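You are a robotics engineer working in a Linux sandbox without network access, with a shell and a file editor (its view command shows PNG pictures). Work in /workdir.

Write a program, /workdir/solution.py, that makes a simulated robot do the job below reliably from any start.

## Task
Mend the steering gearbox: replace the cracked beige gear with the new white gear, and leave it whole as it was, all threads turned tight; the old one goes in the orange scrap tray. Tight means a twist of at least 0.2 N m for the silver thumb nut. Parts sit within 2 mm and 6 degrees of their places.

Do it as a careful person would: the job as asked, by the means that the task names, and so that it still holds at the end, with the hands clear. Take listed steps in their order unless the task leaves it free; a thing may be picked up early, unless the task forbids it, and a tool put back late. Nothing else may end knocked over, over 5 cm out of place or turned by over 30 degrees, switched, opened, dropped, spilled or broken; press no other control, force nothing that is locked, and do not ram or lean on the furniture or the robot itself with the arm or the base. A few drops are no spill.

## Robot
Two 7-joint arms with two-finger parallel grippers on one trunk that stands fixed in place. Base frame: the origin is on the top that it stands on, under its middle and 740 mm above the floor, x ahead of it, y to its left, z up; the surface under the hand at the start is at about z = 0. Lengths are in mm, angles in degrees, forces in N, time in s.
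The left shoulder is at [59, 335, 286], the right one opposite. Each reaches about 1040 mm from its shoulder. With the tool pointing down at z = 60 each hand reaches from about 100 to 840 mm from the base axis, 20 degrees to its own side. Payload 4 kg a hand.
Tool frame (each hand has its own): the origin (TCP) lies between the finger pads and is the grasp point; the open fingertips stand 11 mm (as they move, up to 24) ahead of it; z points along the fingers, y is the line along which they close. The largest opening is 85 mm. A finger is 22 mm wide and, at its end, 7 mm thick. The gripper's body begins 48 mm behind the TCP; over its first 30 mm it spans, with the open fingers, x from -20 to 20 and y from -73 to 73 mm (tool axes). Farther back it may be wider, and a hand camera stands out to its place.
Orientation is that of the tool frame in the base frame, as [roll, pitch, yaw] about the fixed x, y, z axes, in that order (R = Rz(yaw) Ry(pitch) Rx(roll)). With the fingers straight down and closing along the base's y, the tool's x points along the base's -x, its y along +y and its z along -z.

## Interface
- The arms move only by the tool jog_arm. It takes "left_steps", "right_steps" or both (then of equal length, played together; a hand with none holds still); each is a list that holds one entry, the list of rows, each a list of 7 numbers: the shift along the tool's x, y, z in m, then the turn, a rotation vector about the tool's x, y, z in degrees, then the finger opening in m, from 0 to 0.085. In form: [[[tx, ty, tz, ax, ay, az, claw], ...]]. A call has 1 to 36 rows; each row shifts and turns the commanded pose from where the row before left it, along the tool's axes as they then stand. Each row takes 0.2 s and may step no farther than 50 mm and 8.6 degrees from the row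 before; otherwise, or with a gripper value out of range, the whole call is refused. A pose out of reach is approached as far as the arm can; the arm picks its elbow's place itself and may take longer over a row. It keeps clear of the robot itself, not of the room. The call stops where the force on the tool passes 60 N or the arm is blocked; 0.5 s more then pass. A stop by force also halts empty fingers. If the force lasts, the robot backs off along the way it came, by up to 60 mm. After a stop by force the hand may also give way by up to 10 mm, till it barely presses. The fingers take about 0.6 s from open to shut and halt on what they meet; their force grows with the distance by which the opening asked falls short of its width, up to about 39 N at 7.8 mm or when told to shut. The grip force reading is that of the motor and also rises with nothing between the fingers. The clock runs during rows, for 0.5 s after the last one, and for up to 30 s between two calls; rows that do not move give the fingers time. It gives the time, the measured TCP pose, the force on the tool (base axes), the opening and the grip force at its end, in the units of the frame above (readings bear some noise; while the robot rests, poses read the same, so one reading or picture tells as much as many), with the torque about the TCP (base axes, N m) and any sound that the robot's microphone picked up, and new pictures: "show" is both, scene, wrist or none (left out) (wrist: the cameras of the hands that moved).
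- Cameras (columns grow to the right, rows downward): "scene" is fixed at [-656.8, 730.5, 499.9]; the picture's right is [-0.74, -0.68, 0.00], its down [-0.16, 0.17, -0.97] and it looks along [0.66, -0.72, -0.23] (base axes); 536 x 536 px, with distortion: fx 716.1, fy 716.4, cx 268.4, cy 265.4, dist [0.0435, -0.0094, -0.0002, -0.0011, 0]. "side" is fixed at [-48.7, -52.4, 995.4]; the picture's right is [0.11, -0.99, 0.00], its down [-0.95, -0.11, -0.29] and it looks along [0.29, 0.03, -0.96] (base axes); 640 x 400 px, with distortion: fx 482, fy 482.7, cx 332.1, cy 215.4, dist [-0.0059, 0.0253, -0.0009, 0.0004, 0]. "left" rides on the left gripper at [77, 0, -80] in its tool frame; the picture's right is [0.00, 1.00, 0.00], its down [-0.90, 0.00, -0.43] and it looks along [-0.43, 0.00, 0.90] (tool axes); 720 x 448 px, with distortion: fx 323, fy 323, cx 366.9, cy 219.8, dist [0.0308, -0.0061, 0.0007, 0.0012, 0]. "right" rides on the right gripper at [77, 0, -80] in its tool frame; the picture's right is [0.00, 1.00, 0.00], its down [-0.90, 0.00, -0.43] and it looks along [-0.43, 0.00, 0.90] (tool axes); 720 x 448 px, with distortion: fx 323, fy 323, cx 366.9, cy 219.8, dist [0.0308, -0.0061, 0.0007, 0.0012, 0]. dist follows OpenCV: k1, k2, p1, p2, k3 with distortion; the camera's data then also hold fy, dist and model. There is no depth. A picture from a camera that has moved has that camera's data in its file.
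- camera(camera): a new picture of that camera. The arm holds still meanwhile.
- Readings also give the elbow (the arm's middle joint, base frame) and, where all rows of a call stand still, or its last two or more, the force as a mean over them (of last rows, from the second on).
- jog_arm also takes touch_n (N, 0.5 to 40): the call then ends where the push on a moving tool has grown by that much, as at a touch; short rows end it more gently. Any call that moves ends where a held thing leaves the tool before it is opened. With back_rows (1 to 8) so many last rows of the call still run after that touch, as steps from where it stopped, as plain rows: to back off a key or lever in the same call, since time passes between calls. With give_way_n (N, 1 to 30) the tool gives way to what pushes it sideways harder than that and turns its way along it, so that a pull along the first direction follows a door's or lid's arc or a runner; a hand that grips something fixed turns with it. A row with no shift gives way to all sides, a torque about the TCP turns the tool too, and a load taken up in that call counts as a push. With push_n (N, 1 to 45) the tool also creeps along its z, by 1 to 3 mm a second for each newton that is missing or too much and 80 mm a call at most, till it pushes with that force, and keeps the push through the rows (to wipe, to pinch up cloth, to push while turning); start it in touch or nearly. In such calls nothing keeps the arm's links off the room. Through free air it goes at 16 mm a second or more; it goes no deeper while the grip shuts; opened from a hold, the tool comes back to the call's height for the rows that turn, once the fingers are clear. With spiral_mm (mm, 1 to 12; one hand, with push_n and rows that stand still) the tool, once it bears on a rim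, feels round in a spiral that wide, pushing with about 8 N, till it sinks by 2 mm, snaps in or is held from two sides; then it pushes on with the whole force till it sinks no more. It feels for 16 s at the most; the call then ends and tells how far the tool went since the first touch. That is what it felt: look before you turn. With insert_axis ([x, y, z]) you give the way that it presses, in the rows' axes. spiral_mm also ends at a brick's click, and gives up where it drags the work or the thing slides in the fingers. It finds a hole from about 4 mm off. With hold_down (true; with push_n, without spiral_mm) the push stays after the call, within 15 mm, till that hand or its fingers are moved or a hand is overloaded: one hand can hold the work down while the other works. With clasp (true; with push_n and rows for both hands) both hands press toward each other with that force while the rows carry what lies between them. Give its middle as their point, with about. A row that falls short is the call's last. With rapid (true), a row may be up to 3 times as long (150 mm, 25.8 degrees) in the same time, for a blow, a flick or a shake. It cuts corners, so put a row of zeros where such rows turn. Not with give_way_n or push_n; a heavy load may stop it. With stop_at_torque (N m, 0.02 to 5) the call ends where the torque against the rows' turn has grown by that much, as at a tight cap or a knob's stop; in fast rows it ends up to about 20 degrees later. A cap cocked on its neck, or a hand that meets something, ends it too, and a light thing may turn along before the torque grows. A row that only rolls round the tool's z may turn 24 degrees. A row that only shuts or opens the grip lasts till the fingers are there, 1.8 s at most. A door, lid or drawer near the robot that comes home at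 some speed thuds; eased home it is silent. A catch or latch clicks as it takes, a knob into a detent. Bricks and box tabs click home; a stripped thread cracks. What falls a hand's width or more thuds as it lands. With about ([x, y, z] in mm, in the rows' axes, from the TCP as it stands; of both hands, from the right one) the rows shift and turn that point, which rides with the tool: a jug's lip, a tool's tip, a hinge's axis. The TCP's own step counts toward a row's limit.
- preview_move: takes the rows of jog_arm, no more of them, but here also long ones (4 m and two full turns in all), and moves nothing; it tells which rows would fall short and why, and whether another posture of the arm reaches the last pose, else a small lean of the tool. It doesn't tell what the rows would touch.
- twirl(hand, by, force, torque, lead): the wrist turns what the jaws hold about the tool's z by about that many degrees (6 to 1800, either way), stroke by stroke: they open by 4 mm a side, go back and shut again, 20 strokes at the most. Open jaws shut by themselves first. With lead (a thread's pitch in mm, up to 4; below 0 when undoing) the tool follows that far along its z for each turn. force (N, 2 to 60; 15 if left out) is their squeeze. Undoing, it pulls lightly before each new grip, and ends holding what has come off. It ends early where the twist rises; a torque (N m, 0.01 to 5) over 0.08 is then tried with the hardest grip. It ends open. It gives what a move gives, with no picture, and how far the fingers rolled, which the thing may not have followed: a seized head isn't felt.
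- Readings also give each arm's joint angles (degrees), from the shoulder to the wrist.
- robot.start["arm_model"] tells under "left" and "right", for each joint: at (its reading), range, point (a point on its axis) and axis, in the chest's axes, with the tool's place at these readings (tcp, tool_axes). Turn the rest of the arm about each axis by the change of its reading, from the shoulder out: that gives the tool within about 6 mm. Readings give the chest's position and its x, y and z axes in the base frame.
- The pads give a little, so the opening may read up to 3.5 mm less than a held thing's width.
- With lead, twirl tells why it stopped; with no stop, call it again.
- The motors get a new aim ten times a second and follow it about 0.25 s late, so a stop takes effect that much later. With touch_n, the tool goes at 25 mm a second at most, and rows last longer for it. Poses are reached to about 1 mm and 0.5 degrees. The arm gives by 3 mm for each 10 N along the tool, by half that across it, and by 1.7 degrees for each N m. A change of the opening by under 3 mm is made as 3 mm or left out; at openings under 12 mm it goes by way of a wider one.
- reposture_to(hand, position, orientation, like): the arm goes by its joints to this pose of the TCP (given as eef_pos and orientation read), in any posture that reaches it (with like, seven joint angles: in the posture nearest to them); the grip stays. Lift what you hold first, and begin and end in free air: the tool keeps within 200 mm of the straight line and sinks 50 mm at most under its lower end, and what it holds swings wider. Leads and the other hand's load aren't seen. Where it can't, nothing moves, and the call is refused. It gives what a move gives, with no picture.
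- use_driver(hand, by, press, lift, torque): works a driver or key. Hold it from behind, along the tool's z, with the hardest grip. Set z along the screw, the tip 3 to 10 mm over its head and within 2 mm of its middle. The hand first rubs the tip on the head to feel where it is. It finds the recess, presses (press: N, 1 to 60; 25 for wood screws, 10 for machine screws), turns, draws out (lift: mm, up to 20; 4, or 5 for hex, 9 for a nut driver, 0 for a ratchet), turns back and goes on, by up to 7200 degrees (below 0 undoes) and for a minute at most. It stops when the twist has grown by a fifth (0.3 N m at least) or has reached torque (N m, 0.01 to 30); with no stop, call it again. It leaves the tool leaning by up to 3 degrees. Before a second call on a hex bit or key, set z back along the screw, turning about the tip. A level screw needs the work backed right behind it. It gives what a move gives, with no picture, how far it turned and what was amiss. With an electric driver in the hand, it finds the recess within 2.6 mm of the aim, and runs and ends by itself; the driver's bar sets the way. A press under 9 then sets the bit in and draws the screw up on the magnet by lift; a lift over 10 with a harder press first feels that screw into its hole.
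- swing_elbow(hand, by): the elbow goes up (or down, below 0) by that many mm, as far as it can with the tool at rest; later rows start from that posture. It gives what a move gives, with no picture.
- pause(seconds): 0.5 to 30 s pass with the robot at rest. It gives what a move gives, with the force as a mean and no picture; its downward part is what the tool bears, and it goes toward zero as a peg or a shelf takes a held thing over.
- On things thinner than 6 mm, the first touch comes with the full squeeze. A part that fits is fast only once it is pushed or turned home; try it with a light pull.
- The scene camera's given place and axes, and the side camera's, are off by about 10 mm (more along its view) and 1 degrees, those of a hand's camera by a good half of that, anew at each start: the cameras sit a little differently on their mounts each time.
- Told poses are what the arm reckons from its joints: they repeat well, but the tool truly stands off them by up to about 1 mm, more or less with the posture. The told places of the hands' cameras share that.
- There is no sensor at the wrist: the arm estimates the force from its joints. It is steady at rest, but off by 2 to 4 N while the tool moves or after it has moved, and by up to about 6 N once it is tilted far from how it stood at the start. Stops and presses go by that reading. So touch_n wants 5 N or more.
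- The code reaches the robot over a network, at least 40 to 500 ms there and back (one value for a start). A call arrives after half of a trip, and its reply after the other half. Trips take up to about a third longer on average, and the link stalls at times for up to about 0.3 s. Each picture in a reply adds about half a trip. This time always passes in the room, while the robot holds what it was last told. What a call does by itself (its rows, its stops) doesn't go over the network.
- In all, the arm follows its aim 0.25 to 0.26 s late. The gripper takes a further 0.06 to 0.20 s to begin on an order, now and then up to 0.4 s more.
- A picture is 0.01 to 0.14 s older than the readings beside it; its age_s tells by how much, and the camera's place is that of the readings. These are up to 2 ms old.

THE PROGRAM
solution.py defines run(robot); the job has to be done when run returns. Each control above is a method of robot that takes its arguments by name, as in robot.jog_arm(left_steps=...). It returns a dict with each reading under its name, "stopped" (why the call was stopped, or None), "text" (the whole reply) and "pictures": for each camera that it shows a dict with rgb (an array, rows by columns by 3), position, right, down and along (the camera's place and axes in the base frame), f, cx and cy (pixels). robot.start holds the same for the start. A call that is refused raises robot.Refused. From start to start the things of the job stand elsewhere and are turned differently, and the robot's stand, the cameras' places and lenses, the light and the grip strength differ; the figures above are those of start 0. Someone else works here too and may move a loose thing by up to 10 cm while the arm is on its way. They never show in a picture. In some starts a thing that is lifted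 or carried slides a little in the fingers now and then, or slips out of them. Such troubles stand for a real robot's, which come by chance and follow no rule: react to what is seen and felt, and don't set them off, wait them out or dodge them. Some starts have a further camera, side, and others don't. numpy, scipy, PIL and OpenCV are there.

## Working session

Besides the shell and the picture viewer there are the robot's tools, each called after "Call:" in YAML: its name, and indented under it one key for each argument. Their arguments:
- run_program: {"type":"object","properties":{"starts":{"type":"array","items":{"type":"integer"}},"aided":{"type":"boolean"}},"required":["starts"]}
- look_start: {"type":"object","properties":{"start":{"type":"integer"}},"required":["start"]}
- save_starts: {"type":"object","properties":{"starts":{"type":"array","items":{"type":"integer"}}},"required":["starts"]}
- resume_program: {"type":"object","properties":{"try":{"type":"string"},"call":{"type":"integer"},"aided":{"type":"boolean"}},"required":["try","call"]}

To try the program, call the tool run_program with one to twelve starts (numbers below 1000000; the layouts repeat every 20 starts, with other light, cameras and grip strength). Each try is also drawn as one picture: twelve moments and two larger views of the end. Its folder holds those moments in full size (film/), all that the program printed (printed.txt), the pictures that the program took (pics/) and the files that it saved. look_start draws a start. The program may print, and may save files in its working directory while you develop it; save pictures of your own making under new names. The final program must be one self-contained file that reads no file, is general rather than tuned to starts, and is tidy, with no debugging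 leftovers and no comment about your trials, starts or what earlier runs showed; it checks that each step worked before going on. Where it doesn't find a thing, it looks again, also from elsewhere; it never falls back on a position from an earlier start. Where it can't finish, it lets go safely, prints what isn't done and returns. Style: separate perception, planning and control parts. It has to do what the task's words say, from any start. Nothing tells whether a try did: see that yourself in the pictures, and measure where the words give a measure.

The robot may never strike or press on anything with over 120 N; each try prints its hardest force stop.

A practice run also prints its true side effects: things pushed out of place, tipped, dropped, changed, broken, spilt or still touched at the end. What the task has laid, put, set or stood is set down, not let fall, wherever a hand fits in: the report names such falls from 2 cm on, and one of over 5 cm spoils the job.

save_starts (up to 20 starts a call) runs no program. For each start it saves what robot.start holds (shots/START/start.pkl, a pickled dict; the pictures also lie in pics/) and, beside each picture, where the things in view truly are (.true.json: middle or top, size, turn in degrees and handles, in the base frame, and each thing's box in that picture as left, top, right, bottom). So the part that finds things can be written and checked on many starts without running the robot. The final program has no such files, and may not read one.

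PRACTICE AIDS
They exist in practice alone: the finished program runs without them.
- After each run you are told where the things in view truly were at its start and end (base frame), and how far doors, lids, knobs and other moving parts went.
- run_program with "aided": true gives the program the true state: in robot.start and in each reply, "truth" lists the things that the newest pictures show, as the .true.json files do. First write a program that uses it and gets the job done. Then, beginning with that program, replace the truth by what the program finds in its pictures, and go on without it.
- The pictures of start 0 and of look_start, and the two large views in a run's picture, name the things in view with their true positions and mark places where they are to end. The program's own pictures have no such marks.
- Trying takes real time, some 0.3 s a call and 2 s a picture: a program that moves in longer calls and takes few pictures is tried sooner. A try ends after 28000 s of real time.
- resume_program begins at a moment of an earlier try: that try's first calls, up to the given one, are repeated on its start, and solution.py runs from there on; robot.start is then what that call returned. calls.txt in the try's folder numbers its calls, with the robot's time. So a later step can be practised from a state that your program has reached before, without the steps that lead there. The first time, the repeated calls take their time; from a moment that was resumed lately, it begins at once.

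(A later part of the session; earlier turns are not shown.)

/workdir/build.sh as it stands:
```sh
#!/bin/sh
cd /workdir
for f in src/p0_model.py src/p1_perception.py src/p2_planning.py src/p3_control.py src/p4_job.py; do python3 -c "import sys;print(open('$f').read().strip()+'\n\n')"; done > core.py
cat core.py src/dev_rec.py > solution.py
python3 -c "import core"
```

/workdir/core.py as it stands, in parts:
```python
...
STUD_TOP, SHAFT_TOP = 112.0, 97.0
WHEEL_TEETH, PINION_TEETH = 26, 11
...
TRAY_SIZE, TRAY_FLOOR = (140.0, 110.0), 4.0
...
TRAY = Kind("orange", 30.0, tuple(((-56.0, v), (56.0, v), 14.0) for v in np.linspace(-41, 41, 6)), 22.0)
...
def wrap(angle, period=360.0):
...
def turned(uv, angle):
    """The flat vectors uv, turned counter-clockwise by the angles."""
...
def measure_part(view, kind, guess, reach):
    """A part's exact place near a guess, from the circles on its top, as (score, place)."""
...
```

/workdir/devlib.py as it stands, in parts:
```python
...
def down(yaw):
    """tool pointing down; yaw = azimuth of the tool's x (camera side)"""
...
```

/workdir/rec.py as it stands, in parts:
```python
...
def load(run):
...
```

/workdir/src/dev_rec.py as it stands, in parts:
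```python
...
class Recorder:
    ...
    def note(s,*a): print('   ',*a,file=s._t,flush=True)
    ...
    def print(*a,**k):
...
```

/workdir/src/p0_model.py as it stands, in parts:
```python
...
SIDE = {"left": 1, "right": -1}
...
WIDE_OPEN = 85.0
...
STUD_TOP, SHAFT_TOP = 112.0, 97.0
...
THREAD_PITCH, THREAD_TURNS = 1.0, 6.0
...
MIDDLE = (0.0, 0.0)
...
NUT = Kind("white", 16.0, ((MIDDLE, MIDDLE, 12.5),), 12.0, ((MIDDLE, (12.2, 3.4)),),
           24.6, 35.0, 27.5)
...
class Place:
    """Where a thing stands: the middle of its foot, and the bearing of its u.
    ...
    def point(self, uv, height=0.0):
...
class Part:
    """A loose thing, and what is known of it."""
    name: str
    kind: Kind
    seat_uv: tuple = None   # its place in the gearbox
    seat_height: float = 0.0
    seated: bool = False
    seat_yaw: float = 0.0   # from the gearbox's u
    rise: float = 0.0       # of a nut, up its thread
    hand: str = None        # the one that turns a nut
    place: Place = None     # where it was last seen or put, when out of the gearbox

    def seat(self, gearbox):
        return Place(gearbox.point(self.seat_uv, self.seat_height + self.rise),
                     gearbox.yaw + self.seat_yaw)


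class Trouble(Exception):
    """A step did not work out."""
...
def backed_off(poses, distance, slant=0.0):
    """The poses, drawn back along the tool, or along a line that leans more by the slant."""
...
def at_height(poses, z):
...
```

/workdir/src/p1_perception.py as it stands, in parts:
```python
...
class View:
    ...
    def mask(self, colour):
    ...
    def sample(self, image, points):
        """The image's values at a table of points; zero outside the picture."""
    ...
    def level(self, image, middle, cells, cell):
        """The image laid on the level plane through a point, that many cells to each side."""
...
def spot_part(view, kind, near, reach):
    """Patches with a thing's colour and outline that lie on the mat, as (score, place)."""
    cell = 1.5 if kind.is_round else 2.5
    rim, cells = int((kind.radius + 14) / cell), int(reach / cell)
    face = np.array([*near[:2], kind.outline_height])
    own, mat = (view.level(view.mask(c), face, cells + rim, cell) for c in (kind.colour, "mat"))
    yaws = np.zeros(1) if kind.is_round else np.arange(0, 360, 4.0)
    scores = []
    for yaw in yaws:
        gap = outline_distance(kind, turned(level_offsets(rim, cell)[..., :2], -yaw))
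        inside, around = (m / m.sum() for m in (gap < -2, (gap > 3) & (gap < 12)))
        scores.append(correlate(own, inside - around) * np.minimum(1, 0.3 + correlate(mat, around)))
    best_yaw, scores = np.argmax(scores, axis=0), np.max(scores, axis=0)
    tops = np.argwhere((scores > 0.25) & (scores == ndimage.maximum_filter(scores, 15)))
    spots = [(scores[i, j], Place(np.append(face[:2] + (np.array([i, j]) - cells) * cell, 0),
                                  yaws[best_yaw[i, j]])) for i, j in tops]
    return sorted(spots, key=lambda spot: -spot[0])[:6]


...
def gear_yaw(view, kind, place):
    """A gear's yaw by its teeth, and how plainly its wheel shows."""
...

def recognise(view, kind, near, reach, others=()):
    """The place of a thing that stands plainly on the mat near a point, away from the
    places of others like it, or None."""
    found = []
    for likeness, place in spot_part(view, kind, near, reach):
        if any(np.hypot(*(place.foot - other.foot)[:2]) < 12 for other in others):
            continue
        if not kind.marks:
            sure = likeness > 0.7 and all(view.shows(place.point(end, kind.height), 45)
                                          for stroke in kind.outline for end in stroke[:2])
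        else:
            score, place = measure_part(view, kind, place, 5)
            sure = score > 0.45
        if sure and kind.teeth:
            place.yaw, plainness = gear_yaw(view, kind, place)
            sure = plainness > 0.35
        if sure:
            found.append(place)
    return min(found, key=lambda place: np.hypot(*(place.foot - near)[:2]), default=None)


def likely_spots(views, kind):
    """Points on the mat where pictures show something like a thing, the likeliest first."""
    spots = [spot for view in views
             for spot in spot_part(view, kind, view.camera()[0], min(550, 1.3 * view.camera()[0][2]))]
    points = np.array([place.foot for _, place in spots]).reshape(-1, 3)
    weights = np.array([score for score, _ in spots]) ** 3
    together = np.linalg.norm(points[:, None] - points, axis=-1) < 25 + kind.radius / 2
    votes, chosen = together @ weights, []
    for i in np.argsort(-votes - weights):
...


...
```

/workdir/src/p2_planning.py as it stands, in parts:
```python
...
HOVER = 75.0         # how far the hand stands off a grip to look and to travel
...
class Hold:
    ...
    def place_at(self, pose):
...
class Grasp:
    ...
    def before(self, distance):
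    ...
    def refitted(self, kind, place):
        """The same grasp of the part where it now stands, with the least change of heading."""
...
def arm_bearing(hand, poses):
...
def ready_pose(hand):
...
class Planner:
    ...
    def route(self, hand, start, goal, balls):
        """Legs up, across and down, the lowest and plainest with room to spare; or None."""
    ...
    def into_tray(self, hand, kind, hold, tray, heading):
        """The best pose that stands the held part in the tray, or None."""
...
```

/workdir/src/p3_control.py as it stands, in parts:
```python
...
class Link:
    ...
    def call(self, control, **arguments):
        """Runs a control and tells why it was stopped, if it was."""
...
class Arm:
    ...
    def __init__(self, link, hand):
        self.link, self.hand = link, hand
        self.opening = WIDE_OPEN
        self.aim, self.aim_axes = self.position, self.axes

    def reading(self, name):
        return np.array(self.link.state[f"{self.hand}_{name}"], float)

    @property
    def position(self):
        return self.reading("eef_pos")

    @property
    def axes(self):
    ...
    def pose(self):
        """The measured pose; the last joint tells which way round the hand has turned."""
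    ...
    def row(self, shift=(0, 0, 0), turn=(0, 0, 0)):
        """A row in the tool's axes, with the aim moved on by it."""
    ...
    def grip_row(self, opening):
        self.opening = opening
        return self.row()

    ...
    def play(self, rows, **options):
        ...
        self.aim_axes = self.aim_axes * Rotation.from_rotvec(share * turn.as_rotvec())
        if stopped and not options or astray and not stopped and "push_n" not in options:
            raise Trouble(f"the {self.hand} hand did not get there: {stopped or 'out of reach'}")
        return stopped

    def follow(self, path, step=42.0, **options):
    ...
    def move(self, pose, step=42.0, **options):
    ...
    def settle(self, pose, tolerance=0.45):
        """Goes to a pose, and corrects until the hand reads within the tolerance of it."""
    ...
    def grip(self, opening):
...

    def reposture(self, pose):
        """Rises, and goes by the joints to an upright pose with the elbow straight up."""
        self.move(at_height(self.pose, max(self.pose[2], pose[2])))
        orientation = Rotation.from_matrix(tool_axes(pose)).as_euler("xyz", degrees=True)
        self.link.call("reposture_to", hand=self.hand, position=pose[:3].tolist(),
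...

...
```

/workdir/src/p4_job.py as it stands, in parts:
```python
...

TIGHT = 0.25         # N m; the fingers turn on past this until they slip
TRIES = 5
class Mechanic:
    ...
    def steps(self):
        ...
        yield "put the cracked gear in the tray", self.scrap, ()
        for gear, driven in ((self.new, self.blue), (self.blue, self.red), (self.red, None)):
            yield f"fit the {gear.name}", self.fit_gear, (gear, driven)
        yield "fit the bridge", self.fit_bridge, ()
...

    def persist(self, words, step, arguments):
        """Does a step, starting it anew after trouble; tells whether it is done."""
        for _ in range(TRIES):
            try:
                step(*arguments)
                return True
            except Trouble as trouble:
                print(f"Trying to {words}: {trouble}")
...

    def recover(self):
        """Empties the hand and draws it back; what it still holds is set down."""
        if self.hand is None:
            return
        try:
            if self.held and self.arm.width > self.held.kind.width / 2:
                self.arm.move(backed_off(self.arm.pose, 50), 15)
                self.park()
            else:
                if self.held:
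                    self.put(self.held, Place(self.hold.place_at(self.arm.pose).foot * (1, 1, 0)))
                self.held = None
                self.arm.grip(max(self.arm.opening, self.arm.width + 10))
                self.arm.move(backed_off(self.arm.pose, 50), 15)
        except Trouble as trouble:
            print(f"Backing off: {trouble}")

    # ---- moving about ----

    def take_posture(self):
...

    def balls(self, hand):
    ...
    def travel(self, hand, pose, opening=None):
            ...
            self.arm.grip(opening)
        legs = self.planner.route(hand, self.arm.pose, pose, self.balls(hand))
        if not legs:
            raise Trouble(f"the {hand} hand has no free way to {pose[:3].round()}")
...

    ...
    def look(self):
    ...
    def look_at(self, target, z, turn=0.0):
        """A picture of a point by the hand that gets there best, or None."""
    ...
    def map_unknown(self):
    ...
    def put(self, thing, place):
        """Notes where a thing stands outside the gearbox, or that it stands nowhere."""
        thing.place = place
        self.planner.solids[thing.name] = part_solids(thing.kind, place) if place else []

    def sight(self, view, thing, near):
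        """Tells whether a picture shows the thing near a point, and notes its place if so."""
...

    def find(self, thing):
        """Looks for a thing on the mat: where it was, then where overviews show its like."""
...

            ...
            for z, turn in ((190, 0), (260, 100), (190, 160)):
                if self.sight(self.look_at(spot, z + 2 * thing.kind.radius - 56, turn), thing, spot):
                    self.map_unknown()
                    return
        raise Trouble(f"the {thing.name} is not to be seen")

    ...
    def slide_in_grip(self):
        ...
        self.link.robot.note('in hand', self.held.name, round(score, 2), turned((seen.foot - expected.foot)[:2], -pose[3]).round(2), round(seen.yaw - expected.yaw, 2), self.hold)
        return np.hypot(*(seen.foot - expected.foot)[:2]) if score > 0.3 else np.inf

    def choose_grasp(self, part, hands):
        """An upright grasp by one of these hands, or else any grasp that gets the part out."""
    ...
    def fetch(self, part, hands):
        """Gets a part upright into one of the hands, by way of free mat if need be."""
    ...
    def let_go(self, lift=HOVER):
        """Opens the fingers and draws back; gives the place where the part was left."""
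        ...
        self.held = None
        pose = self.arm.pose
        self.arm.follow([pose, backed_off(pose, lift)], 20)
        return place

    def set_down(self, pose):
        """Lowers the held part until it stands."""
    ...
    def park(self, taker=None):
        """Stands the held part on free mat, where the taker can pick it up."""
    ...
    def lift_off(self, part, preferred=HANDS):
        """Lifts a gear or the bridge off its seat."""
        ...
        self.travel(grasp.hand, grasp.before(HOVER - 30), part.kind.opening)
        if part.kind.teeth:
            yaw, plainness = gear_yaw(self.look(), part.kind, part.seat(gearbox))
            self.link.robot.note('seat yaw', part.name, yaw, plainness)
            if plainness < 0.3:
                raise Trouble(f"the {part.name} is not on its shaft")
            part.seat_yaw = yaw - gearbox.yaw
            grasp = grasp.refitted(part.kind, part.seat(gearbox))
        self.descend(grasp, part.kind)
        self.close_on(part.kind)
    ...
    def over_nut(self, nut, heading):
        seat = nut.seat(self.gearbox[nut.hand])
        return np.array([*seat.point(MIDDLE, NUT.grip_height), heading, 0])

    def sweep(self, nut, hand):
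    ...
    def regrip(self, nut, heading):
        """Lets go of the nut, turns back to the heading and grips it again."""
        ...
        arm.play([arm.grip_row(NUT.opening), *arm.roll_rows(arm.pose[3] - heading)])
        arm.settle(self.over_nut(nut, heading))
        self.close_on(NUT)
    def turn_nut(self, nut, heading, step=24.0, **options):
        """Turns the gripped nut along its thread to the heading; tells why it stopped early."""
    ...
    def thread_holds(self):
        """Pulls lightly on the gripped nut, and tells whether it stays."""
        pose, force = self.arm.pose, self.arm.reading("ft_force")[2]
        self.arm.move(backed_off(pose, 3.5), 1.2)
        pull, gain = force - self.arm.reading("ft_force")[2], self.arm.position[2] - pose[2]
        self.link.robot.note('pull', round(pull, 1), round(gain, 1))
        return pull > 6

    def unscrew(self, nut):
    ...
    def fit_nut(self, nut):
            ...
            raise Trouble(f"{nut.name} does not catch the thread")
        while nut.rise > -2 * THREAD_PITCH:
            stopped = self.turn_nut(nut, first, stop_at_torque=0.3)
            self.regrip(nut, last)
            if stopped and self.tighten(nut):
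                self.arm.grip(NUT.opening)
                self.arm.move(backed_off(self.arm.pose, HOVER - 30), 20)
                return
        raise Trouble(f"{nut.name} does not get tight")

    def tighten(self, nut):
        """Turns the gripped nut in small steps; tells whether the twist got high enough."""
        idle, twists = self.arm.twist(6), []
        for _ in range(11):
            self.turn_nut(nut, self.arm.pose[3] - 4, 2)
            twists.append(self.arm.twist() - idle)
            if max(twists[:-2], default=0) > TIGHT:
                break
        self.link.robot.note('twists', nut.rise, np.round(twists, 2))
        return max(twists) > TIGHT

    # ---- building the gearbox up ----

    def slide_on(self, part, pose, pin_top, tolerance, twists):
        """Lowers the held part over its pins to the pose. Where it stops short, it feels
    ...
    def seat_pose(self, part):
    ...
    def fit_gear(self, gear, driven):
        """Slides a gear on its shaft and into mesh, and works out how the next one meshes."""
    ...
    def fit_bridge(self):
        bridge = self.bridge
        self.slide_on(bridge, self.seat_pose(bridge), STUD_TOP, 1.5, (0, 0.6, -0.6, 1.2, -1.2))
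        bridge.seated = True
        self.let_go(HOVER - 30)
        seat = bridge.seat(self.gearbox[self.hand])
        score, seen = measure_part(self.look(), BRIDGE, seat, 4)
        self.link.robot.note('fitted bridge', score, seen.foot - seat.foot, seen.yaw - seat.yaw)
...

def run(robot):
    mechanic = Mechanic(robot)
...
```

```bash
cd /workdir && cut -c1-175 runs/008_start3/trace.txt | sed -n '18,50p'; echo; tail -12 runs/008_start18/trace.txt | cut -c1-200; python3 - <<'EOF'
import rec
L=rec.load('008_start3')
print([ (j['range']) for j in L[0][2]['arm_model']['left']['joints']] if 'joints' in L[0][2]['arm_model']['left'] else L[0][2]['arm_model']['left'].keys())
EOF
```

```text
#17 47 l n19  p[-95.7,718.2,334.0] o[0.0,0.2,111.8] F[-1.9,1.6,2.4] Tz-0.2 w85.2 q[-73,20,56,85,-16,84,17]  
#18 49 l n1  p[-97.9,718.2,334.8] o[0.0,0.2,111.8] F[-0.6,0.4,1.6] Tz-0.31 w85.2 q[-73,20,56,85,-16,84,17]  
#19 50 r n1  p[-25.8,-741.1,334.0] o[-0.2,0.3,-101.5] F[1.1,0.4,1.8] Tz0.14 w85.2 q[-72,17,41,84,-11,83,12]  
#20 58 r n36  p[262.0,-0.8,333.1] o[0.0,-0.1,3.2] F[-0.2,-0.4,0.2] Tz0.01 w85.2 q[41,12,-22,89,5,80,-60]  
#21 60 r n8  p[160.2,191.5,212.8] o[0.0,-0.2,-31.9] F[-0.4,-0.7,1.2] Tz0.1 w85.2 q[70,36,-17,76,10,70,-119]  
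#22 camera {'camera': 'right'} 
#23 62 r n8  p[180.4,92.0,260.0] o[0.1,-0.1,23.2] F[0.8,-0.5,2.3] Tz-0.06 w85.2 q[52,23,-32,90,13,70,-63]  
#24 camera {'camera': 'right'} 
#25 65 r n8  p[102.8,120.3,214.7] o[-0.1,0.3,78.2] F[-0.2,-0.3,1.0] Tz0.21 w85.2 q[56,32,-45,92,24,67,-28]  
#26 camera {'camera': 'right'} 
#27 68 r n8  p[112.5,92.5,260.4] o[-0.1,0.0,133.3] F[0.6,1.0,0.1] Tz-0.02 w85.2 q[43,31,-63,92,29,75,23]  
#28 camera {'camera': 'right'} 
#29 70 r n8  p[174.4,191.9,214.2] o[0.2,-0.4,-171.8] F[-0.8,-0.3,0.6] Tz0.03 w85.2 q[47,52,-68,74,46,84,78]  
#30 camera {'camera': 'right'} 
#31 81 r n36  p[333.0,-634.2,333.0] o[0.5,0.0,-29.8] F[-0.7,0.1,1.7] Tz-0.04 w85.2 q[-64,15,-21,85,5,81,14]  
#32 85 r n12  p[-22.8,-740.9,331.9] o[0.1,0.1,-101.5] F[0.9,0.1,-0.4] Tz-0.04 w85.2 q[-99,15,4,84,-1,81,1]  
#33 93 l n36  p[244.4,131.8,223.1] o[-0.1,0.0,-146.8] F[1.4,0.9,0.3] Tz-0.04 w85.2 q[18,2,-30,122,2,57,98]  
#34 94 l n4  p[168.0,100.3,211.5] o[-0.2,-0.1,-175.4] F[1.2,-0.7,0.5] Tz-0.25 w85.2 q[26,2,-39,125,1,54,110]  
#35 camera {'camera': 'left'} 
#36 96 l n8  p[105.2,158.1,258.5] o[-0.1,-0.2,-120.0] F[0.0,1.0,0.1] Tz-0.2 w85.2 q[20,-20,-36,128,-13,70,70]  
#37 camera {'camera': 'left'} 
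#38 99 l n8  p[185.5,170.7,214.7] o[0.0,0.3,-65.6] F[0.1,-0.9,1.4] Tz-0.05 w85.2 q[-1,-10,-44,131,-8,56,27]  
#39 camera {'camera': 'left'} 
#40 101 l n8  p[149.0,179.6,260.4] o[-0.2,-0.3,-10.5] F[-0.4,0.2,1.6] Tz-0.38 w85.2 q[-13,-27,-42,128,-19,74,-10]  
#41 camera {'camera': 'left'} 
#42 104 l n8  p[167.2,81.4,214.5] o[0.3,-0.1,44.6] F[1.2,1.9,2.4] Tz-0.27 w85.2 q[-47,-38,-74,122,-38,75,-55]  
#43 camera {'camera': 'left'} 
#44 111 l n6  p[258.3,215.8,189.9] o[0.0,0.2,44.3] F[-1.6,-2.4,1.5] Tz-0.23 w85.2 q[-73,-22,-78,131,-26,57,-34]  
#45 camera {'camera': 'left'} 
#46 127 l n12  p[190.7,-132.1,299.7] o[0.4,-0.3,4.5] F[-0.7,-0.7,-0.3] Tz-0.19 w85.2 q[-70,-41,-104,75,-39,92,-45]  
#47 camera {'camera': 'left'} 
#48 134 l n36  p[351.6,608.9,331.4] o[-0.1,-0.2,59.3] F[0.6,-0.1,0.3] Tz-0.28 w85.2 q[-175,-36,-89,86,-36,94,24]  
#49 135 l n6  p[350.2,610.6,332.6] o[0.0,-0.1,59.8] F[0.9,-0.2,-0.1] Tz-0.25 w85.2 q[-176,-36,-89,86,-36,94,24]  

!!! Backing off: jog_arm was refused: 0.0852 is not a number from 0 to 0.085
!!! Trying to move the hands clear: jog_arm was refused: 0.0852 is not a number from 0 to 0.085
!!! Backing off: jog_arm was refused: 0.0852 is not a number from 0 to 0.085
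!!! Trying to move the hands clear: jog_arm was refused: 0.0852 is not a number from 0 to 0.085
!!! Backing off: jog_arm was refused: 0.0852 is not a number from 0 to 0.085
!!! Trying to move the hands clear: jog_arm was refused: 0.0852 is not a number from 0 to 0.085
!!! Backing off: jog_arm was refused: 0.0852 is not a number from 0 to 0.085
!!! Trying to move the hands clear: jog_arm was refused: 0.0852 is not a number from 0 to 0.085
!!! Backing off: jog_arm was refused: 0.0852 is not a number from 0 to 0.085
!!! Trying to move the hands clear: jog_arm was refused: 0.0852 is not a number from 0 to 0.085
!!! Backing off: jog_arm was refused: 0.0852 is not a number from 0 to 0.085
!!! Not done: 
dict_keys(['at', 'range', 'point', 'axis', 'slides', 'tcp', 'tool_axes'])
```

```bash
cd /workdir && grep -n -B6 -A6 "left the tool" runs/008_start1/trace.txt | cut -c1-230 | head -30; python3 - <<'EOF'
import rec
L=rec.load('008_start3')
print(L[0][2]['arm_model']['left']['range'])
EOF
grep -h "in hand" runs/008_start*/trace.txt | cut -c1-70 | awk '{printf "%s | ", $0} NR%3==0{print ""}' | sed 's/    in hand //g; s/ Hold([a-z=(\[ 0-9.,-]*//g' | cut -c1-200
```

```text
496-#453 1004 l n1  p[288.8,549.2,25.0] o[0.3,0.0,44.6] F[-1.8,0.4,-0.6] Tz0.12 w28.1 q[-90,69,-79,129,80,69,-80]  
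497-#454 1006 l n7  p[288.6,549.2,64.6] o[-0.2,0.0,44.6] F[-1.1,0.5,-2.1] Tz-0.03 w28.1 q[-92,65,-85,128,72,71,-76]  
498-#455 1007 l n1  p[288.5,549.1,99.7] o[-0.1,-0.1,45.1] F[-0.4,0.5,-3.0] Tz0.04 w28.1 q[-94,61,-90,126,66,73,-73]  
499-#456 camera {'camera': 'left'} 
500-    in hand bridge 0.47 [-0.58 -0.18] 0.3 Hold(offset=array([ 14.77430045,   0.        , -25.        ]), yaw=np.float64(180.3), lean=np.float64(0.0))
501-#457 1010 l n2  p[288.6,548.6,145.2] o[0.4,-0.2,45.1] F[-0.6,0.0,-2.9] Tz-0.05 w28.1 q[-96,57,-96,122,59,78,-70]  
502:#458 1012 l n20  p[289.7,506.0,152.6] o[0.0,-0.3,23.8] F[-0.7,0.3,-2.4] Tz0.08 w0.0 q[-92,58,-101,126,58,80,-58] stopped in row 4 (left hand): the held thing left the tool; the commanded pose is now the measured one 
503:!!! Trying to fit the bridge: the left hand did not get there: stopped in row 4 (left hand): the held thing left the tool; the commanded pose is now the measured one
504-#459 1014 l n1  p[289.7,505.5,152.6] o[-0.1,-0.2,23.9] F[-0.7,0.1,-2.5] Tz0.04 w10.0 q[-92,58,-101,126,58,80,-58]  
505-#460 1016 l n4  p[289.4,505.2,202.9] o[-0.1,-0.3,23.9] F[0.1,1.4,-1.5] Tz-0.07 w10.0 q[-95,54,-108,121,51,85,-54]  
506-!!! Trying to fit the bridge: no hand can get at the bridge
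507-#461 1017 l n1  p[289.3,505.2,202.7] o[-0.1,-0.2,23.9] F[0.0,1.5,-1.5] Tz-0.08 w20.1 q[-94,54,-108,121,51,85,-54]  
508-#462 1019 l n4  p[289.0,505.3,252.3] o[0.0,-0.3,23.9] F[0.1,-0.2,-1.9] Tz-0.1 w20.1 q[-96,51,-113,115,46,91,-51]  
509-!!! Trying to fit the bridge: no hand can get at the bridge
[[-175.0, 175.0], [-126.0, 126.0], [-175.0, 175.0], [2.0, 145.0], [-175.0, 175.0], [-117.0, 117.0], [-175.0, 175.0]]
nut 1 0.73 [-1.98  0.22] 0.0| nut 2 0.64 [-1.54  0.17] 0.0| nut 3 0.65 [-1.09 -0.06] 0.0| 
bridge 0.65 [0.12 0.18] 0.0| red gear 0.35 [0.3  0.26] 0.0| blue gear 0.56 [0.14 0.45] 0.0| 
cracked gear 0.59 [ 0.61 -0.26] 0.0| new gear 0.73 [-0.77  0.  ] 0.0| new gear 0.66 [-0.19  0.59] 0.0| 
blue gear 0.62 [-0.11  0.21] 0.0| blue gear 0.52 [ 0.87 -0.16] 0.0| red gear 0.61 [-0.28  0.51] 0.0| 
red gear 0.3 [-0.67  0.09] 0.0| bridge 0.66 [-0.75  0.75] 0.15| bridge 0.66 [-0.11  0.38] 0.0| 
nut 3 0.67 [0.21 0.33] 0.0| nut 3 0.44 [0.67 0.41] 0.0| nut 2 0.47 [-0.54  0.51] 0.0| 
nut 2 0.51 [-0.08  0.34] 0.0| nut 1 0.48 [-0.62  0.85] 0.0| nut 1 0.4 [-0.1   0.71] 0.0| 
nut 1 0.43 [-0.58 -0.02] 0.0| nut 2 0.44 [-2.3   0.15] 0.0| nut 3 0.54 [-1.89 -0.12] 0.0| 
bridge 0.41 [-0.83  0.28] 0.6| red gear 0.37 [ 0.61 -0.2 ] 0.0| blue gear 0.57 [ 0.71 -0.23] 0.0| 
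cracked gear 0.64 [-0.34 -0.3 ] 0.0| new gear 0.63 [-0.47  0.52] 0.0| new gear 0.63 [-0.62  0.2 ] 0.0| 
new gear 0.53 [-1.32  1.12] 0.0| blue gear 0.49 [ 0.24 -0.14] 0.0| blue gear 0.6 [ 0.33 -0.01] 0.0| 
red gear 0.56 [0.06 0.08] 0.0| red gear 0.36 [ 0.94 -0.23] 0.0| bridge 0.47 [-0.58 -0.18] 0.3| 
nut 1 0.3 [-0.47  0.65] 0.0| nut 2 0.47 [-1.82 -0.05] 0.0| nut 3 0.58 [-2.47  0.21] 0.0| 
bridge 0.45 [-0.14  0.2 ] -0.15| red gear 0.35 [-0.28 -0.1 ] 0.0| blue gear 0.55 [-0.07  0.04] 0.0| 
cracked gear 0.55 [ 0.31 -0.03] 0.0| new gear 0.73 [ 0.03 -0.14] 0.0| new gear 0.65 [0.03 0.25] 0.0| 
blue gear 0.66 [0.12 0.19] 0.0| blue gear 0.51 [-0.08  0.18] 0.0| red gear 0.68 [-0.27  0.45] 0.0| 
red gear 0.3 [0.63 0.01] 0.0| bridge 0.53 [-0.38 -0.18] 0.0| bridge 0.43 [-1.11  0.12] -0.15| 
nut 3 0.54 [-0.24 -0.03] 0.0| nut 3 0.3 [ 0.03 -0.63] 0.0| nut 3 0.48 [-1.01  0.13] 0.0| 
nut 3 0.29 [ 0.21 -0.06] 0.0| nut 3 0.46 [-0.59  0.38] 0.0| nut 3 0.3 [-0.4   0.18] 0.0| 
nut 2 0.61 [0.08 0.42] 0.0| nut 2 0.48 [0.18 0.13] 0.0| nut 1 0.72 [-1.84  0.59] 0.0| 
nut 1 0.46 [-1.81 -0.31] 0.0| 
```

```bash
cd /workdir && cp -r src src_v1 && python3 - <<'EOF'
import re
def sub(path, a, b, n=1):
    s=open(path).read(); assert s.count(a)>=1,(path,a); open(path,'w').write(s.replace(a,b,n))
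P='src/p0_model.py'
sub(P,"""    place: Place = None     # where it was last seen or put, when out of the gearbox
""","""    place: Place = None     # where it was last seen or put, when out of the gearbox
    lost: bool = False      # it has left the fingers, somewhere near that place
""")
P='src/p3_control.py'
sub(P,"""        self.opening = WIDE_OPEN
        self.aim, self.aim_axes = self.position, self.axes
""","""        self.opening = WIDE_OPEN
        self.aim, self.aim_axes = self.position, self.axes
        self.strained = False   # it has fallen short of a pose in its present posture
""")
sub(P,"""        self.opening = opening
        return self.row()""","""        self.opening = min(opening, WIDE_OPEN)
        return self.row()""")
sub(P,"""        if stopped and not options or astray and not stopped and "push_n" not in options:
            raise Trouble(f"the {self.hand} hand did not get there: {stopped or 'out of reach'}")
        return stopped
""","""        if stopped and (not options or "left the tool" in stopped):
            raise Trouble(f"the {self.hand} hand {stopped}")
        if astray and not stopped and "push_n" not in options:
            self.strained = True
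            raise Trouble(f"the {self.hand} hand falls short")
        return stopped
""")
sub(P,"""    def reposture(self, pose):""","""    def is_wound_up(self, goal):
        \"\"\"Tells whether the arm needs another posture to get to a pose.\"\"\"
        swing = arm_bearing(self.hand, goal) - arm_bearing(self.hand, self.pose)
        return self.strained or abs(self.reading("joint angles")[0] - SIDE[self.hand] * swing) > 165

    def reposture(self, pose):""")
sub(P,"""        self.aim, self.aim_axes = self.position, self.axes

    def twist(self, samples=4):
        \"\"\"The torque against a clockwise turn of the hand, as a mean of some readings.\"\"\"
        torques = []
        for _ in range(samples):
            self.link.call("pause", seconds=0.5)
            torques.append(self.reading("wrist_torque")[2])
        return np.mean(torques)
""","""        self.aim, self.aim_axes, self.strained = self.position, self.axes, False

    def withstands(self, torque):
        \"\"\"Tries a clockwise twist on what lies between the fingers, and lets go of it.\"\"\"
        stopped = self.link.call("twirl", hand=self.hand, by=20, torque=torque, lead=THREAD_PITCH)
        self.aim, self.aim_axes, self.opening = self.position, self.axes, self.width
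        return "torque asked for" in (stopped or "")
""")
sub(P,"""        self.move(at_height(self.pose, max(self.pose[2], pose[2])))
        orientation""","""        self.strained = False
        self.move(at_height(self.pose, max(self.pose[2], pose[2])))
        orientation""")
sub(P,"self.aim, self.aim_axes, self.strained = self.position, self.axes, False","self.aim, self.aim_axes = self.position, self.axes")
P='src/p4_job.py'
sub(P,"TIGHT = 0.25         # N m; the fingers turn on past this until they slip","TIGHT = 0.25         # N m")
s=open(P).read()
a=s.index("    def recover(self):"); b=s.index("    # ---- moving about ----")
s=s[:a]+'''    def recover(self):
        """Draws the hand back, empty; what it still holds is set down."""
        if self.hand is None:
            return
        arm = self.arm
        try:
            if self.held and arm.width < 4:
                self.put(self.held, Place(self.hold.place_at(arm.pose).foot * (1, 1, 0)))
                self.held.lost, self.held.seated, self.held = True, False, None
            if not self.held and not arm.opening:
                arm.grip(max(arm.width + 12, 30))
            if arm.position[2] < 170:
                arm.move(backed_off(arm.pose, 50), 15)
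            if self.held:
                self.park()
        except Trouble as trouble:
            print(f"Backing off: {trouble}")

'''+s[b:]
open(P,'w').write(s)
sub(P,"""        legs = self.planner.route(hand, self.arm.pose, pose, self.balls(hand))
""","""        if self.arm.is_wound_up(pose):
            self.arm.reposture(ready_pose(hand))
        legs = self.planner.route(hand, self.arm.pose, pose, self.balls(hand))
""")
sub(P,"""        thing.place = place
""","""        thing.place, thing.lost = place, False
""")
sub(P,"""        return np.hypot(*(seen.foot - expected.foot)[:2]) if score > 0.3 else np.inf
""","""        return np.hypot(*(seen.foot - expected.foot)[:2]) if score > 0.25 else 0.0
""")
sub(P,"""        for _ in range(TRIES):
            planned = self.choose_grasp(part, hands)
""","""        for _ in range(TRIES):
            if part.lost:
                self.find(part)
            planned = self.choose_grasp(part, hands)
""")
sub(P,"""        if self.held:
            self.park()
        elif not part.seated:
            self.find(part)
""","""        if self.held:
            self.park()
        if part.lost:
            self.find(part)
""")
sub(P,"""        arm.settle(self.over_nut(nut, heading))""","""        arm.settle(self.over_nut(nut, heading), 1.0)""")
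sub(P,"""        pose, force = self.arm.pose, self.arm.reading("ft_force")[2]
        self.arm.move(backed_off(pose, 3.5), 1.2)
        pull, gain = force - self.arm.reading("ft_force")[2], self.arm.position[2] - pose[2]
        self.link.robot.note('pull', round(pull, 1), round(gain, 1))
        return pull > 6
""","""        pose = self.arm.pose
        self.arm.move(backed_off(pose, 3.5), 1.2)
        self.link.robot.note('pull', round(self.arm.position[2] - pose[2], 1))
        return self.arm.position[2] - pose[2] < 1.6
""")
s=open(P).read()
a=s.index("        while nut.rise > -2 * THREAD_PITCH:"); b=s.index("    # ---- building the gearbox up ----")
s=s[:a]+'''        while nut.rise > -2 * THREAD_PITCH:
            stopped = self.turn_nut(nut, first, stop_at_torque=0.3)
            self.regrip(nut, last)
            if nut.rise < (THREAD_PITCH if stopped else 0):
                self.turn_nut(nut, last - 35, 3)
                self.arm.grip(NUT.opening)
                tight = self.arm.withstands(TIGHT)
                self.link.robot.note('tight', nut.rise, tight)
                if tight:
                    nut.rise = 0.0
                    self.arm.grip(NUT.opening)
                    self.arm.move(backed_off(self.arm.pose, HOVER - 30), 20)
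                    self.confirm_seated(nut)
                    return
                self.regrip(nut, last)
        raise Trouble(f"{nut.name} does not get tight")

'''+s[b:]
a=s.index("        seat = bridge.seat(self.gearbox[self.hand])\n        score, seen"); b=s.index("def run(robot):")
s=s[:a]+'''        self.confirm_seated(bridge)

    def confirm_seated(self, part):
        seat = part.seat(self.gearbox[self.hand])
        score, seen = measure_part(self.look(), part.kind, seat, 4)
        self.link.robot.note('seated', part.name, score, seen.foot - seat.foot, seen.yaw - seat.yaw)
        if score < 0.2 or np.linalg.norm(seen.foot - seat.foot) > 2:
            raise Trouble(f"the {part.name} is not to be seen on its seat")


'''+s[b:]
open(P,'w').write(s)
sub(P,"""        seat = nut.seat(self.gearbox[nut.hand])
        return np.array([*seat.point(MIDDLE, NUT.grip_height), heading, 0])
""","""        seat = nut.seat(self.gearbox[nut.hand])
        return np.array([*seat.point(MIDDLE, NUT.grip_height - min(nut.rise, 0)), heading, 0])
""")
sub(P,"""        self.slide_on(bridge, self.seat_pose(bridge), STUD_TOP, 1.5, (0, 0.6, -0.6, 1.2, -1.2))
        bridge.seated = True
        self.let_go(HOVER - 30)
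""","""        if not bridge.seated:
            self.slide_on(bridge, self.seat_pose(bridge), STUD_TOP, 1.5, (0, 0.6, -0.6, 1.2, -1.2))
            bridge.seated = True
            self.let_go(HOVER - 30)
""")
EOF
grep -n "def scrap" -A22 src/p4_job.py; grep -n "def fit_gear" -A16 src/p4_job.py
```

```text
355:    def scrap(self):
356-        """Takes the cracked gear out and stands it in the tray."""
357-        old, tray = self.old, self.tray
358-        hands = [hand for hand in self.gearbox if self.planner.into_tray(
359-            hand, old.kind, nominal_hold(old.kind, 0), tray.place, 0) is not None]
360-        if old.seated:
361-            self.lift_off(old, hands)
362-            self.new.seat_yaw = old.seat_yaw
363-        self.fetch(old, hands)
364-        self.find(tray)
365-        pose = self.planner.into_tray(self.hand, old.kind, self.hold, tray.place, self.arm.pose[3])
366-        if pose is None:
367-            raise Trouble("the tray is out of reach")
368-        self.set_down(pose)
369-        score, _ = measure_part(self.look(), old.kind, old.place, 6)
370-        self.link.robot.note('in tray', score)
371-        if score < 0.35:
372-            raise Trouble("the cracked gear is not to be seen in the tray")
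373-
374-    # ---- nuts ----
375-
376-    def over_nut(self, nut, heading):
377-        seat = nut.seat(self.gearbox[nut.hand])
508:    def fit_gear(self, gear, driven):
509-        """Slides a gear on its shaft and into mesh, and works out how the next one meshes."""
510-        third = 120 / WHEEL_TEETH
511-        self.slide_on(gear, self.seat_pose(gear), SHAFT_TOP, 2.0, (0, third, -third, 0, third, -third))
512-        gear.seated = True
513-        before, left = gear.seat(self.gearbox[self.hand]), self.let_go(HOVER - 30)
514-        yaw, plainness = gear_yaw(self.look(), gear.kind, Place(before.foot, left.yaw))
515-        self.link.robot.note('fitted', gear.name, left.yaw, yaw, plainness)
516-        if plainness < 0.3:
517-            raise Trouble(f"the {gear.name} is not to be seen on its shaft")
518-        if driven:
519-            driven.seat_yaw -= wrap(yaw - before.yaw, 360 / PINION_TEETH) * PINION_TEETH / WHEEL_TEETH
520-
521-    def fit_bridge(self):
522-        bridge = self.bridge
523-        if not bridge.seated:
524-            self.slide_on(bridge, self.seat_pose(bridge), STUD_TOP, 1.5, (0, 0.6, -0.6, 1.2, -1.2))
```

```bash
cd /workdir && python3 - <<'EOF'
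def sub(path, a, b, n=1):
    s=open(path).read(); assert s.count(a)>=1,(path,a); open(path,'w').write(s.replace(a,b,n))
P='src/p1_perception.py'
sub(P,"""    own, mat = (view.level(view.mask(c), face, cells + rim, cell) for c in (kind.colour, "mat"))
""","""    ground = view.mask("mat") + (kind is not TRAY) * view.mask(TRAY.colour)
    own, mat = (view.level(mask, face, cells + rim, cell) for mask in (view.mask(kind.colour), ground))
""")
sub(P,'''def likely_spots(views, kind):''','''def lies_in_tray(view, kind, place):
    """Tells whether the tray's colour, and no mat, shows all round a part."""
    ring = np.array([[place.point(uv, TRAY_FLOOR) for uv in turned((kind.radius + 5, 0), np.arange(0, 360, 5))]])
    tray, mat = (view.sample(view.mask(colour), ring).mean() for colour in (TRAY.colour, "mat"))
    return tray > 0.4 and mat < 0.1


def likely_spots(views, kind):''')
P='src/p4_job.py'
s=open(P).read()
a=s.index("        if old.seated:\n            self.lift_off(old, hands)"); b=s.index("    # ---- nuts ----")
s=s[:a]+'''        if old.seated:
            self.lift_off(old, hands)
        if self.held or not self.is_scrapped():
            self.fetch(old, hands)
            self.find(tray)
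            pose = self.planner.into_tray(self.hand, old.kind, self.hold, tray.place, self.arm.pose[3])
            if pose is None:
                raise Trouble("the tray is out of reach")
            self.set_down(pose)
            if not self.is_scrapped():
                raise Trouble("the cracked gear is not in the tray")
        self.new.seat_yaw = old.seat_yaw

    def is_scrapped(self):
        view = self.find(self.old)
        return lies_in_tray(view, self.old.kind, self.old.place)

'''+s[b:]
a=s.index("        third = 120 / WHEEL_TEETH"); b=s.index("def run(robot):")
s=s[:a]+'''        third = 120 / WHEEL_TEETH
        self.slide_on(gear, self.seat_pose(gear), SHAFT_TOP, 2.0, (0, third, -third, 0, third, -third))
        planned = gear.seat_yaw
        gear.seat_yaw = self.let_go(HOVER - 30).yaw - self.gearbox[self.hand].yaw
        self.confirm_seated(gear)
        if driven:
            driven.seat_yaw -= wrap(gear.seat_yaw - planned, 360 / PINION_TEETH) * PINION_TEETH / WHEEL_TEETH

    def fit_bridge(self):
        self.slide_on(self.bridge, self.seat_pose(self.bridge), STUD_TOP, 1.5, (0, 0.6, -0.6, 1.2, -1.2))
        self.let_go(HOVER - 30)
        self.confirm_seated(self.bridge)

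    def confirm_seated(self, part):
        """Looks at a part's seat, also from elsewhere, and notes how a gear is turned there.
        A part that is not seen there counts as lost."""
        for turn in (0, 90, 180):
            top = part.seat(self.gearbox[self.hand]).point(MIDDLE, part.kind.height)
            view = self.look_at(top, 200, turn) if turn else self.look()
            gearbox = self.gearbox[self.hand]
            place = view and check_seat(view, part.kind, part.seat(gearbox))
            self.link.robot.note('seated', part.name, place, part.seat(gearbox))
            if place:
                part.seated, part.seat_yaw = True, place.yaw - gearbox.yaw
                return
        self.lose(part, top)
        raise Trouble(f"the {part.name} is not to be seen on its seat")


'''+s[b:]
open(P,'w').write(s)
sub(P,"""                self.put(self.held, Place(self.hold.place_at(arm.pose).foot * (1, 1, 0)))
                self.held.lost, self.held.seated, self.held = True, False, None
""","""                self.lose(self.held, self.hold.place_at(arm.pose).foot)
""")
sub(P,'''    def sight(self, view, thing, near):''','''    def lose(self, part, point):
        """Notes that a part must be looked for, from below this point on."""
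        self.put(part, Place(point * (1, 1, 0)))
        part.lost, part.seated, self.held = True, False, None

    def sight(self, view, thing, near):''')
sub(P,"""                if self.sight(self.look_at(spot, z + 2 * thing.kind.radius - 56, turn), thing, spot):
                    self.map_unknown()
                    return
""","""                view = self.look_at(spot, z + 2 * thing.kind.radius - 56, turn)
                if self.sight(view, thing, spot):
                    self.map_unknown()
                    return view
""")
sub(P,"""        if part.kind.teeth:
            yaw, plainness = gear_yaw(self.look(), part.kind, part.seat(gearbox))
            self.link.robot.note('seat yaw', part.name, yaw, plainness)
            if plainness < 0.3:
                raise Trouble(f"the {part.name} is not on its shaft")
            part.seat_yaw = yaw - gearbox.yaw
            grasp = grasp.refitted(part.kind, part.seat(gearbox))
""","""        if part.kind.teeth:
            self.confirm_seated(part)
            grasp = grasp.refitted(part.kind, part.seat(gearbox))
            self.travel(grasp.hand, grasp.before(HOVER - 30), part.kind.opening)
""")
P='src/p1_perception.py'
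sub(P,'''def recognise(view, kind, near, reach, others=()):''','''def check_seat(view, kind, seat):
    """The place of a part that shows on its seat, with a gear's yaw as it is seen; or None."""
    if kind.teeth:
        yaw, plainness = gear_yaw(view, kind, seat)
        return Place(seat.foot, yaw) if plainness > 0.35 else None
    score, seen = measure_part(view, kind, seat, 4)
    return seat if score > 0.2 and np.linalg.norm(seen.foot - seat.foot) < 2 else None


def recognise(view, kind, near, reach, others=()):''')
EOF
./build.sh && cat /tmp/t/plan.py | head -40; cat fake.py | head -60
```

```text
"""planning dry run on true layouts"""
import sys,time,glob,json; sys.path.insert(0,'/workdir')
from core import *
import core
from fake import Fake
def dry(n):
    f=Fake(n); T={t['name']:t for t in f.truth}; f.note=lambda *a:None
    m=Mechanic(f); P=m.planner
    b=T['silver bridge plate']; box=Place(np.array([*b['centre'][:2],0.]),90); m.gearbox={h:box for h in HANDS}
    tr=T.get('orange scrap tray',dict(centre=[box.foot[0],box.foot[1]-275],yaw=90)); m.put(m.tray,Place(np.array([*tr['centre'][:2],0.]),tr['yaw']))
    lf=T['gearbox leaflet']; P.solids['gearbox']=gearbox_solids(box)
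    P.solids['unknown']=[Prism(lf['centre'],(215,105-75*z/265),0,0,z+30,lf['yaw']) for z in range(0,265,30)]+[Prism((-250,0),(140,900),0,0,280),Prism((800,0),(180,900),0,0,280),Prism((0,900),(900,250),0,0,280),Prism((0,-900),(900,250),0,0,280)]
    w=T['new white gear']; m.put(m.new,Place(np.array([*w['centre'][:2],0.]),w['yaw']))
    m.rests={h:rest_pose(h,box.foot) for h in HANDS}
    for h in HANDS:
        m.arms[h].move(ready_pose(h)); P.solids[h]=m.arms[h].solids()
    for h in HANDS: m.travel(h,m.rests[h])
    m.rest(); out=[]
    def grab(part,place,g):
        m.travel(g.hand,g.before(HOVER),part.kind.opening); m.held=part; m.hold=Hold.of(g.pose,place,g.pose[4]); m.put(part,None)
    def park(taker=None):
        p=P.parking(m.hand,m.held,m.hold,m.arm.pose,taker)
        if p is None: raise Trouble('no parking '+m.held.name)
        m.travel(m.hand,backed_off(p,HOVER)); m.put(m.held,m.hold.place_at(p)); m.held=None; out.append(f'>{p[:2].round().astype(int).tolist()}')
    def fetch(part,hands):
        for _ in range(4):
            if not m.held:
                g=m.choose_grasp(part,hands); grab(part,part.place,g)
                if g.hand not in hands or g.pose[4] or g.cost>30: out.append(f'({part.name} {g.hand[0]} lean{g.pose[4]:.0f} sl{g.slant:.0f} c{g.cost:.0f})')
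            if m.hand in hands and m.hold.lean==0: return
            park(m.hand if m.hand in hands else hands[0])
        raise Trouble('fetch '+part.name)
    try:
        for h in HANDS:
            c=0
            for turn, z, askance in ((-110, 215, 14), (-55, 260, -14), (0, 215, 14),(55, 260, 14), (110, 215, -14)):
                fo=P.viewpoint(h,box.point(MIDDLE,NUT_TOP),z,m.balls(h),bearing(box.foot-SHOULDER[h])+turn,0.3,askance)
                if fo: m.travel(h,fo[1]); c+=1
            out.append(f'{h[0]}{c}')
        m.look=lambda:True
"""kinematic stand-in for planning tests"""
import numpy as np, pickle, glob, json
from scipy.spatial.transform import Rotation as Rot
class Refused(Exception): pass
class Fake:
    Refused=Refused
    def __init__(s,n):
        d=pickle.load(open(f'/workdir/shots/{n}/start.pkl','rb')); th={}
        for f in glob.glob(f'/workdir/shots/{n}/pics/*.true.json'):
            for t in json.load(open(f))['things']: th[t['name']]=t
        s.truth=list(th.values()); d['truth']=s.truth; s.start=d; s.s={k:v for k,v in d.items() if k!='pictures'}
    def camera(s,camera): return {'pictures':{camera:s.start['pictures'][camera]},'truth':s.truth}
    def jog_arm(s,**k):
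        h='left' if 'left_steps' in k else 'right'; side=1 if h=='left' else -1; st=s.s=dict(s.s)
        p=np.array(st[h+'_eef_pos'],float); R=Rot.from_euler('xyz',st[h+'_orientation'],degrees=True); q=list(st[h+'_joint angles'])
        sh=np.array([60,330*side,286.])
        def rel():
            M=R.as_matrix(); w=p-310*M[:,2]-sh; return np.degrees(np.arctan2(M[0,1],-M[1,1])-np.arctan2(w[1],w[0])),w
        assert len(k[h+'_steps'][0])<=36
        for r in k[h+'_steps'][0]:
            assert np.linalg.norm(r[:3])<=0.05 and (np.linalg.norm(r[3:6])<=8.6 or (r[3]==r[4]==0 and abs(r[5])<=24.0001)),r
            r0=rel()[0]; p=p+R.apply(r[:3])*1000; R=R*Rot.from_rotvec(r[3:6],degrees=True); st['t']+=0.2
            r1=rel()[0]; r0u=-side*q[6]; r0u=r0u+(r0-r0u+180)%360-180; q[6]=-side*(r0u+(r1-r0+180)%360-180); st[h+'_gripper_width']=r[6]*1000
        w=rel()[1]; d=np.linalg.norm(w); az=np.arctan2(w[1],w[0]); el=np.arcsin(w[2]/d)+np.arccos(np.clip((421**2+d*d-314**2)/(2*421*d),-1,1))
        q[0]=-side*np.degrees(az); st[h+'_elbow']=(sh+421*np.array([np.cos(el)*np.cos(az),np.cos(el)*np.sin(az),np.sin(el)])).tolist()
        st['t']+=0.7; st[h+'_eef_pos']=p.round(1).tolist(); st[h+'_orientation']=R.as_euler('xyz',degrees=True).round(1).tolist(); st[h+'_joint angles']=q
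        return st
```

```bash
cd /workdir && python3 - <<'EOF'
def sub(path, a, b, n=1):
    s=open(path).read(); assert s.count(a)>=1,(path,a); open(path,'w').write(s.replace(a,b,n))
sub('src/p0_model.py',"""    seat_yaw: float = 0.0   # from the gearbox's u
""","""    seat_yaw: float = 0.0   # from the gearbox's u
    first_yaw: float = 0.0  # of a gear, as it meshed before the job
""")
P='src/p4_job.py'
sub(P,"""        for gear, driven in ((self.new, self.blue), (self.blue, self.red), (self.red, None)):
            yield f"fit the {gear.name}", self.fit_gear, (gear, driven)""","""        for gear, driver in ((self.new, None), (self.blue, self.new), (self.red, self.blue)):
            yield f"fit the {gear.name}", self.fit_gear, (gear, driver)""")
sub(P,"self.new.seat_yaw = old.seat_yaw","self.new.first_yaw = old.first_yaw")
sub(P,"""            self.confirm_seated(part)
            grasp = grasp""","""            self.confirm_seated(part)
            part.first_yaw = part.seat_yaw
            grasp = grasp""")
s=open(P).read()
a=s.index("    def fit_gear(self"); b=s.index("    def fit_bridge(self")
s=s[:a]+'''    def fit_gear(self, gear, driver):
        """Slides a gear on its shaft, turned so that it meshes with the one that drives it."""
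        drive = wrap(driver.seat_yaw - driver.first_yaw, 360 / PINION_TEETH) if driver else 0.0
        gear.seat_yaw = gear.first_yaw - drive * PINION_TEETH / WHEEL_TEETH
        third = 120 / WHEEL_TEETH
        self.slide_on(gear, self.seat_pose(gear), SHAFT_TOP, 2.0, (0, third, -third, 0, third, -third))
        gear.seat_yaw = self.let_go(HOVER - 30).yaw - self.gearbox[self.hand].yaw
        self.confirm_seated(gear)

'''+s[b:]
open(P,'w').write(s)
EOF
./build.sh && cd /tmp/t && python3 plan.py 9 11 3 2 2>&1 | cut -c1-400
```

```text
9 l5 r5 T T Nr268 >[180, 200] Nr268 >[120, 160] Nr268 >[420, -260] bri:rc4 >[415, -360] red:rc4 >[380, -440] blu:rc5 >[500, -260] cra:lc8 T tray:l (new gear l lean17 sl0 c110) >[319, -178] l r r r 16s
11 l5 r5 T T Nr268 >[200, 240] Nr268 >[220, 300] Nr268 >[420, -260] bri:rc4 >[415, -360] red:rc3 >[500, -220] blu:rc1 >[380, -440] cra:lc8 T tray:l (new gear r lean32 sl0 c94) >[360, -207] r r r r 11s
3 l5 r5 T T Nr100 >[260, 300] Nr168 >[440, -240] Nr268 >[400, -300] bri:rc3 >[491, -329] red:rc1 >[280, 80] blu:rc1 >[260, -20] cra:rc0 >[280, -120] T tray:l (new gear r lean0 sl0 c33) r r r r 5s
2 l5 r5 T T Nl268 >[400, 380] Nl268 >[480, 400] Nl268 >[180, -100] bri:lc3 >[347, 472] red:lc6 >[260, -160] blu:lc2 >[120, -160] cra:lc5 T tray:l (new gear r lean0 sl-15 c72) r l l l 6s
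```

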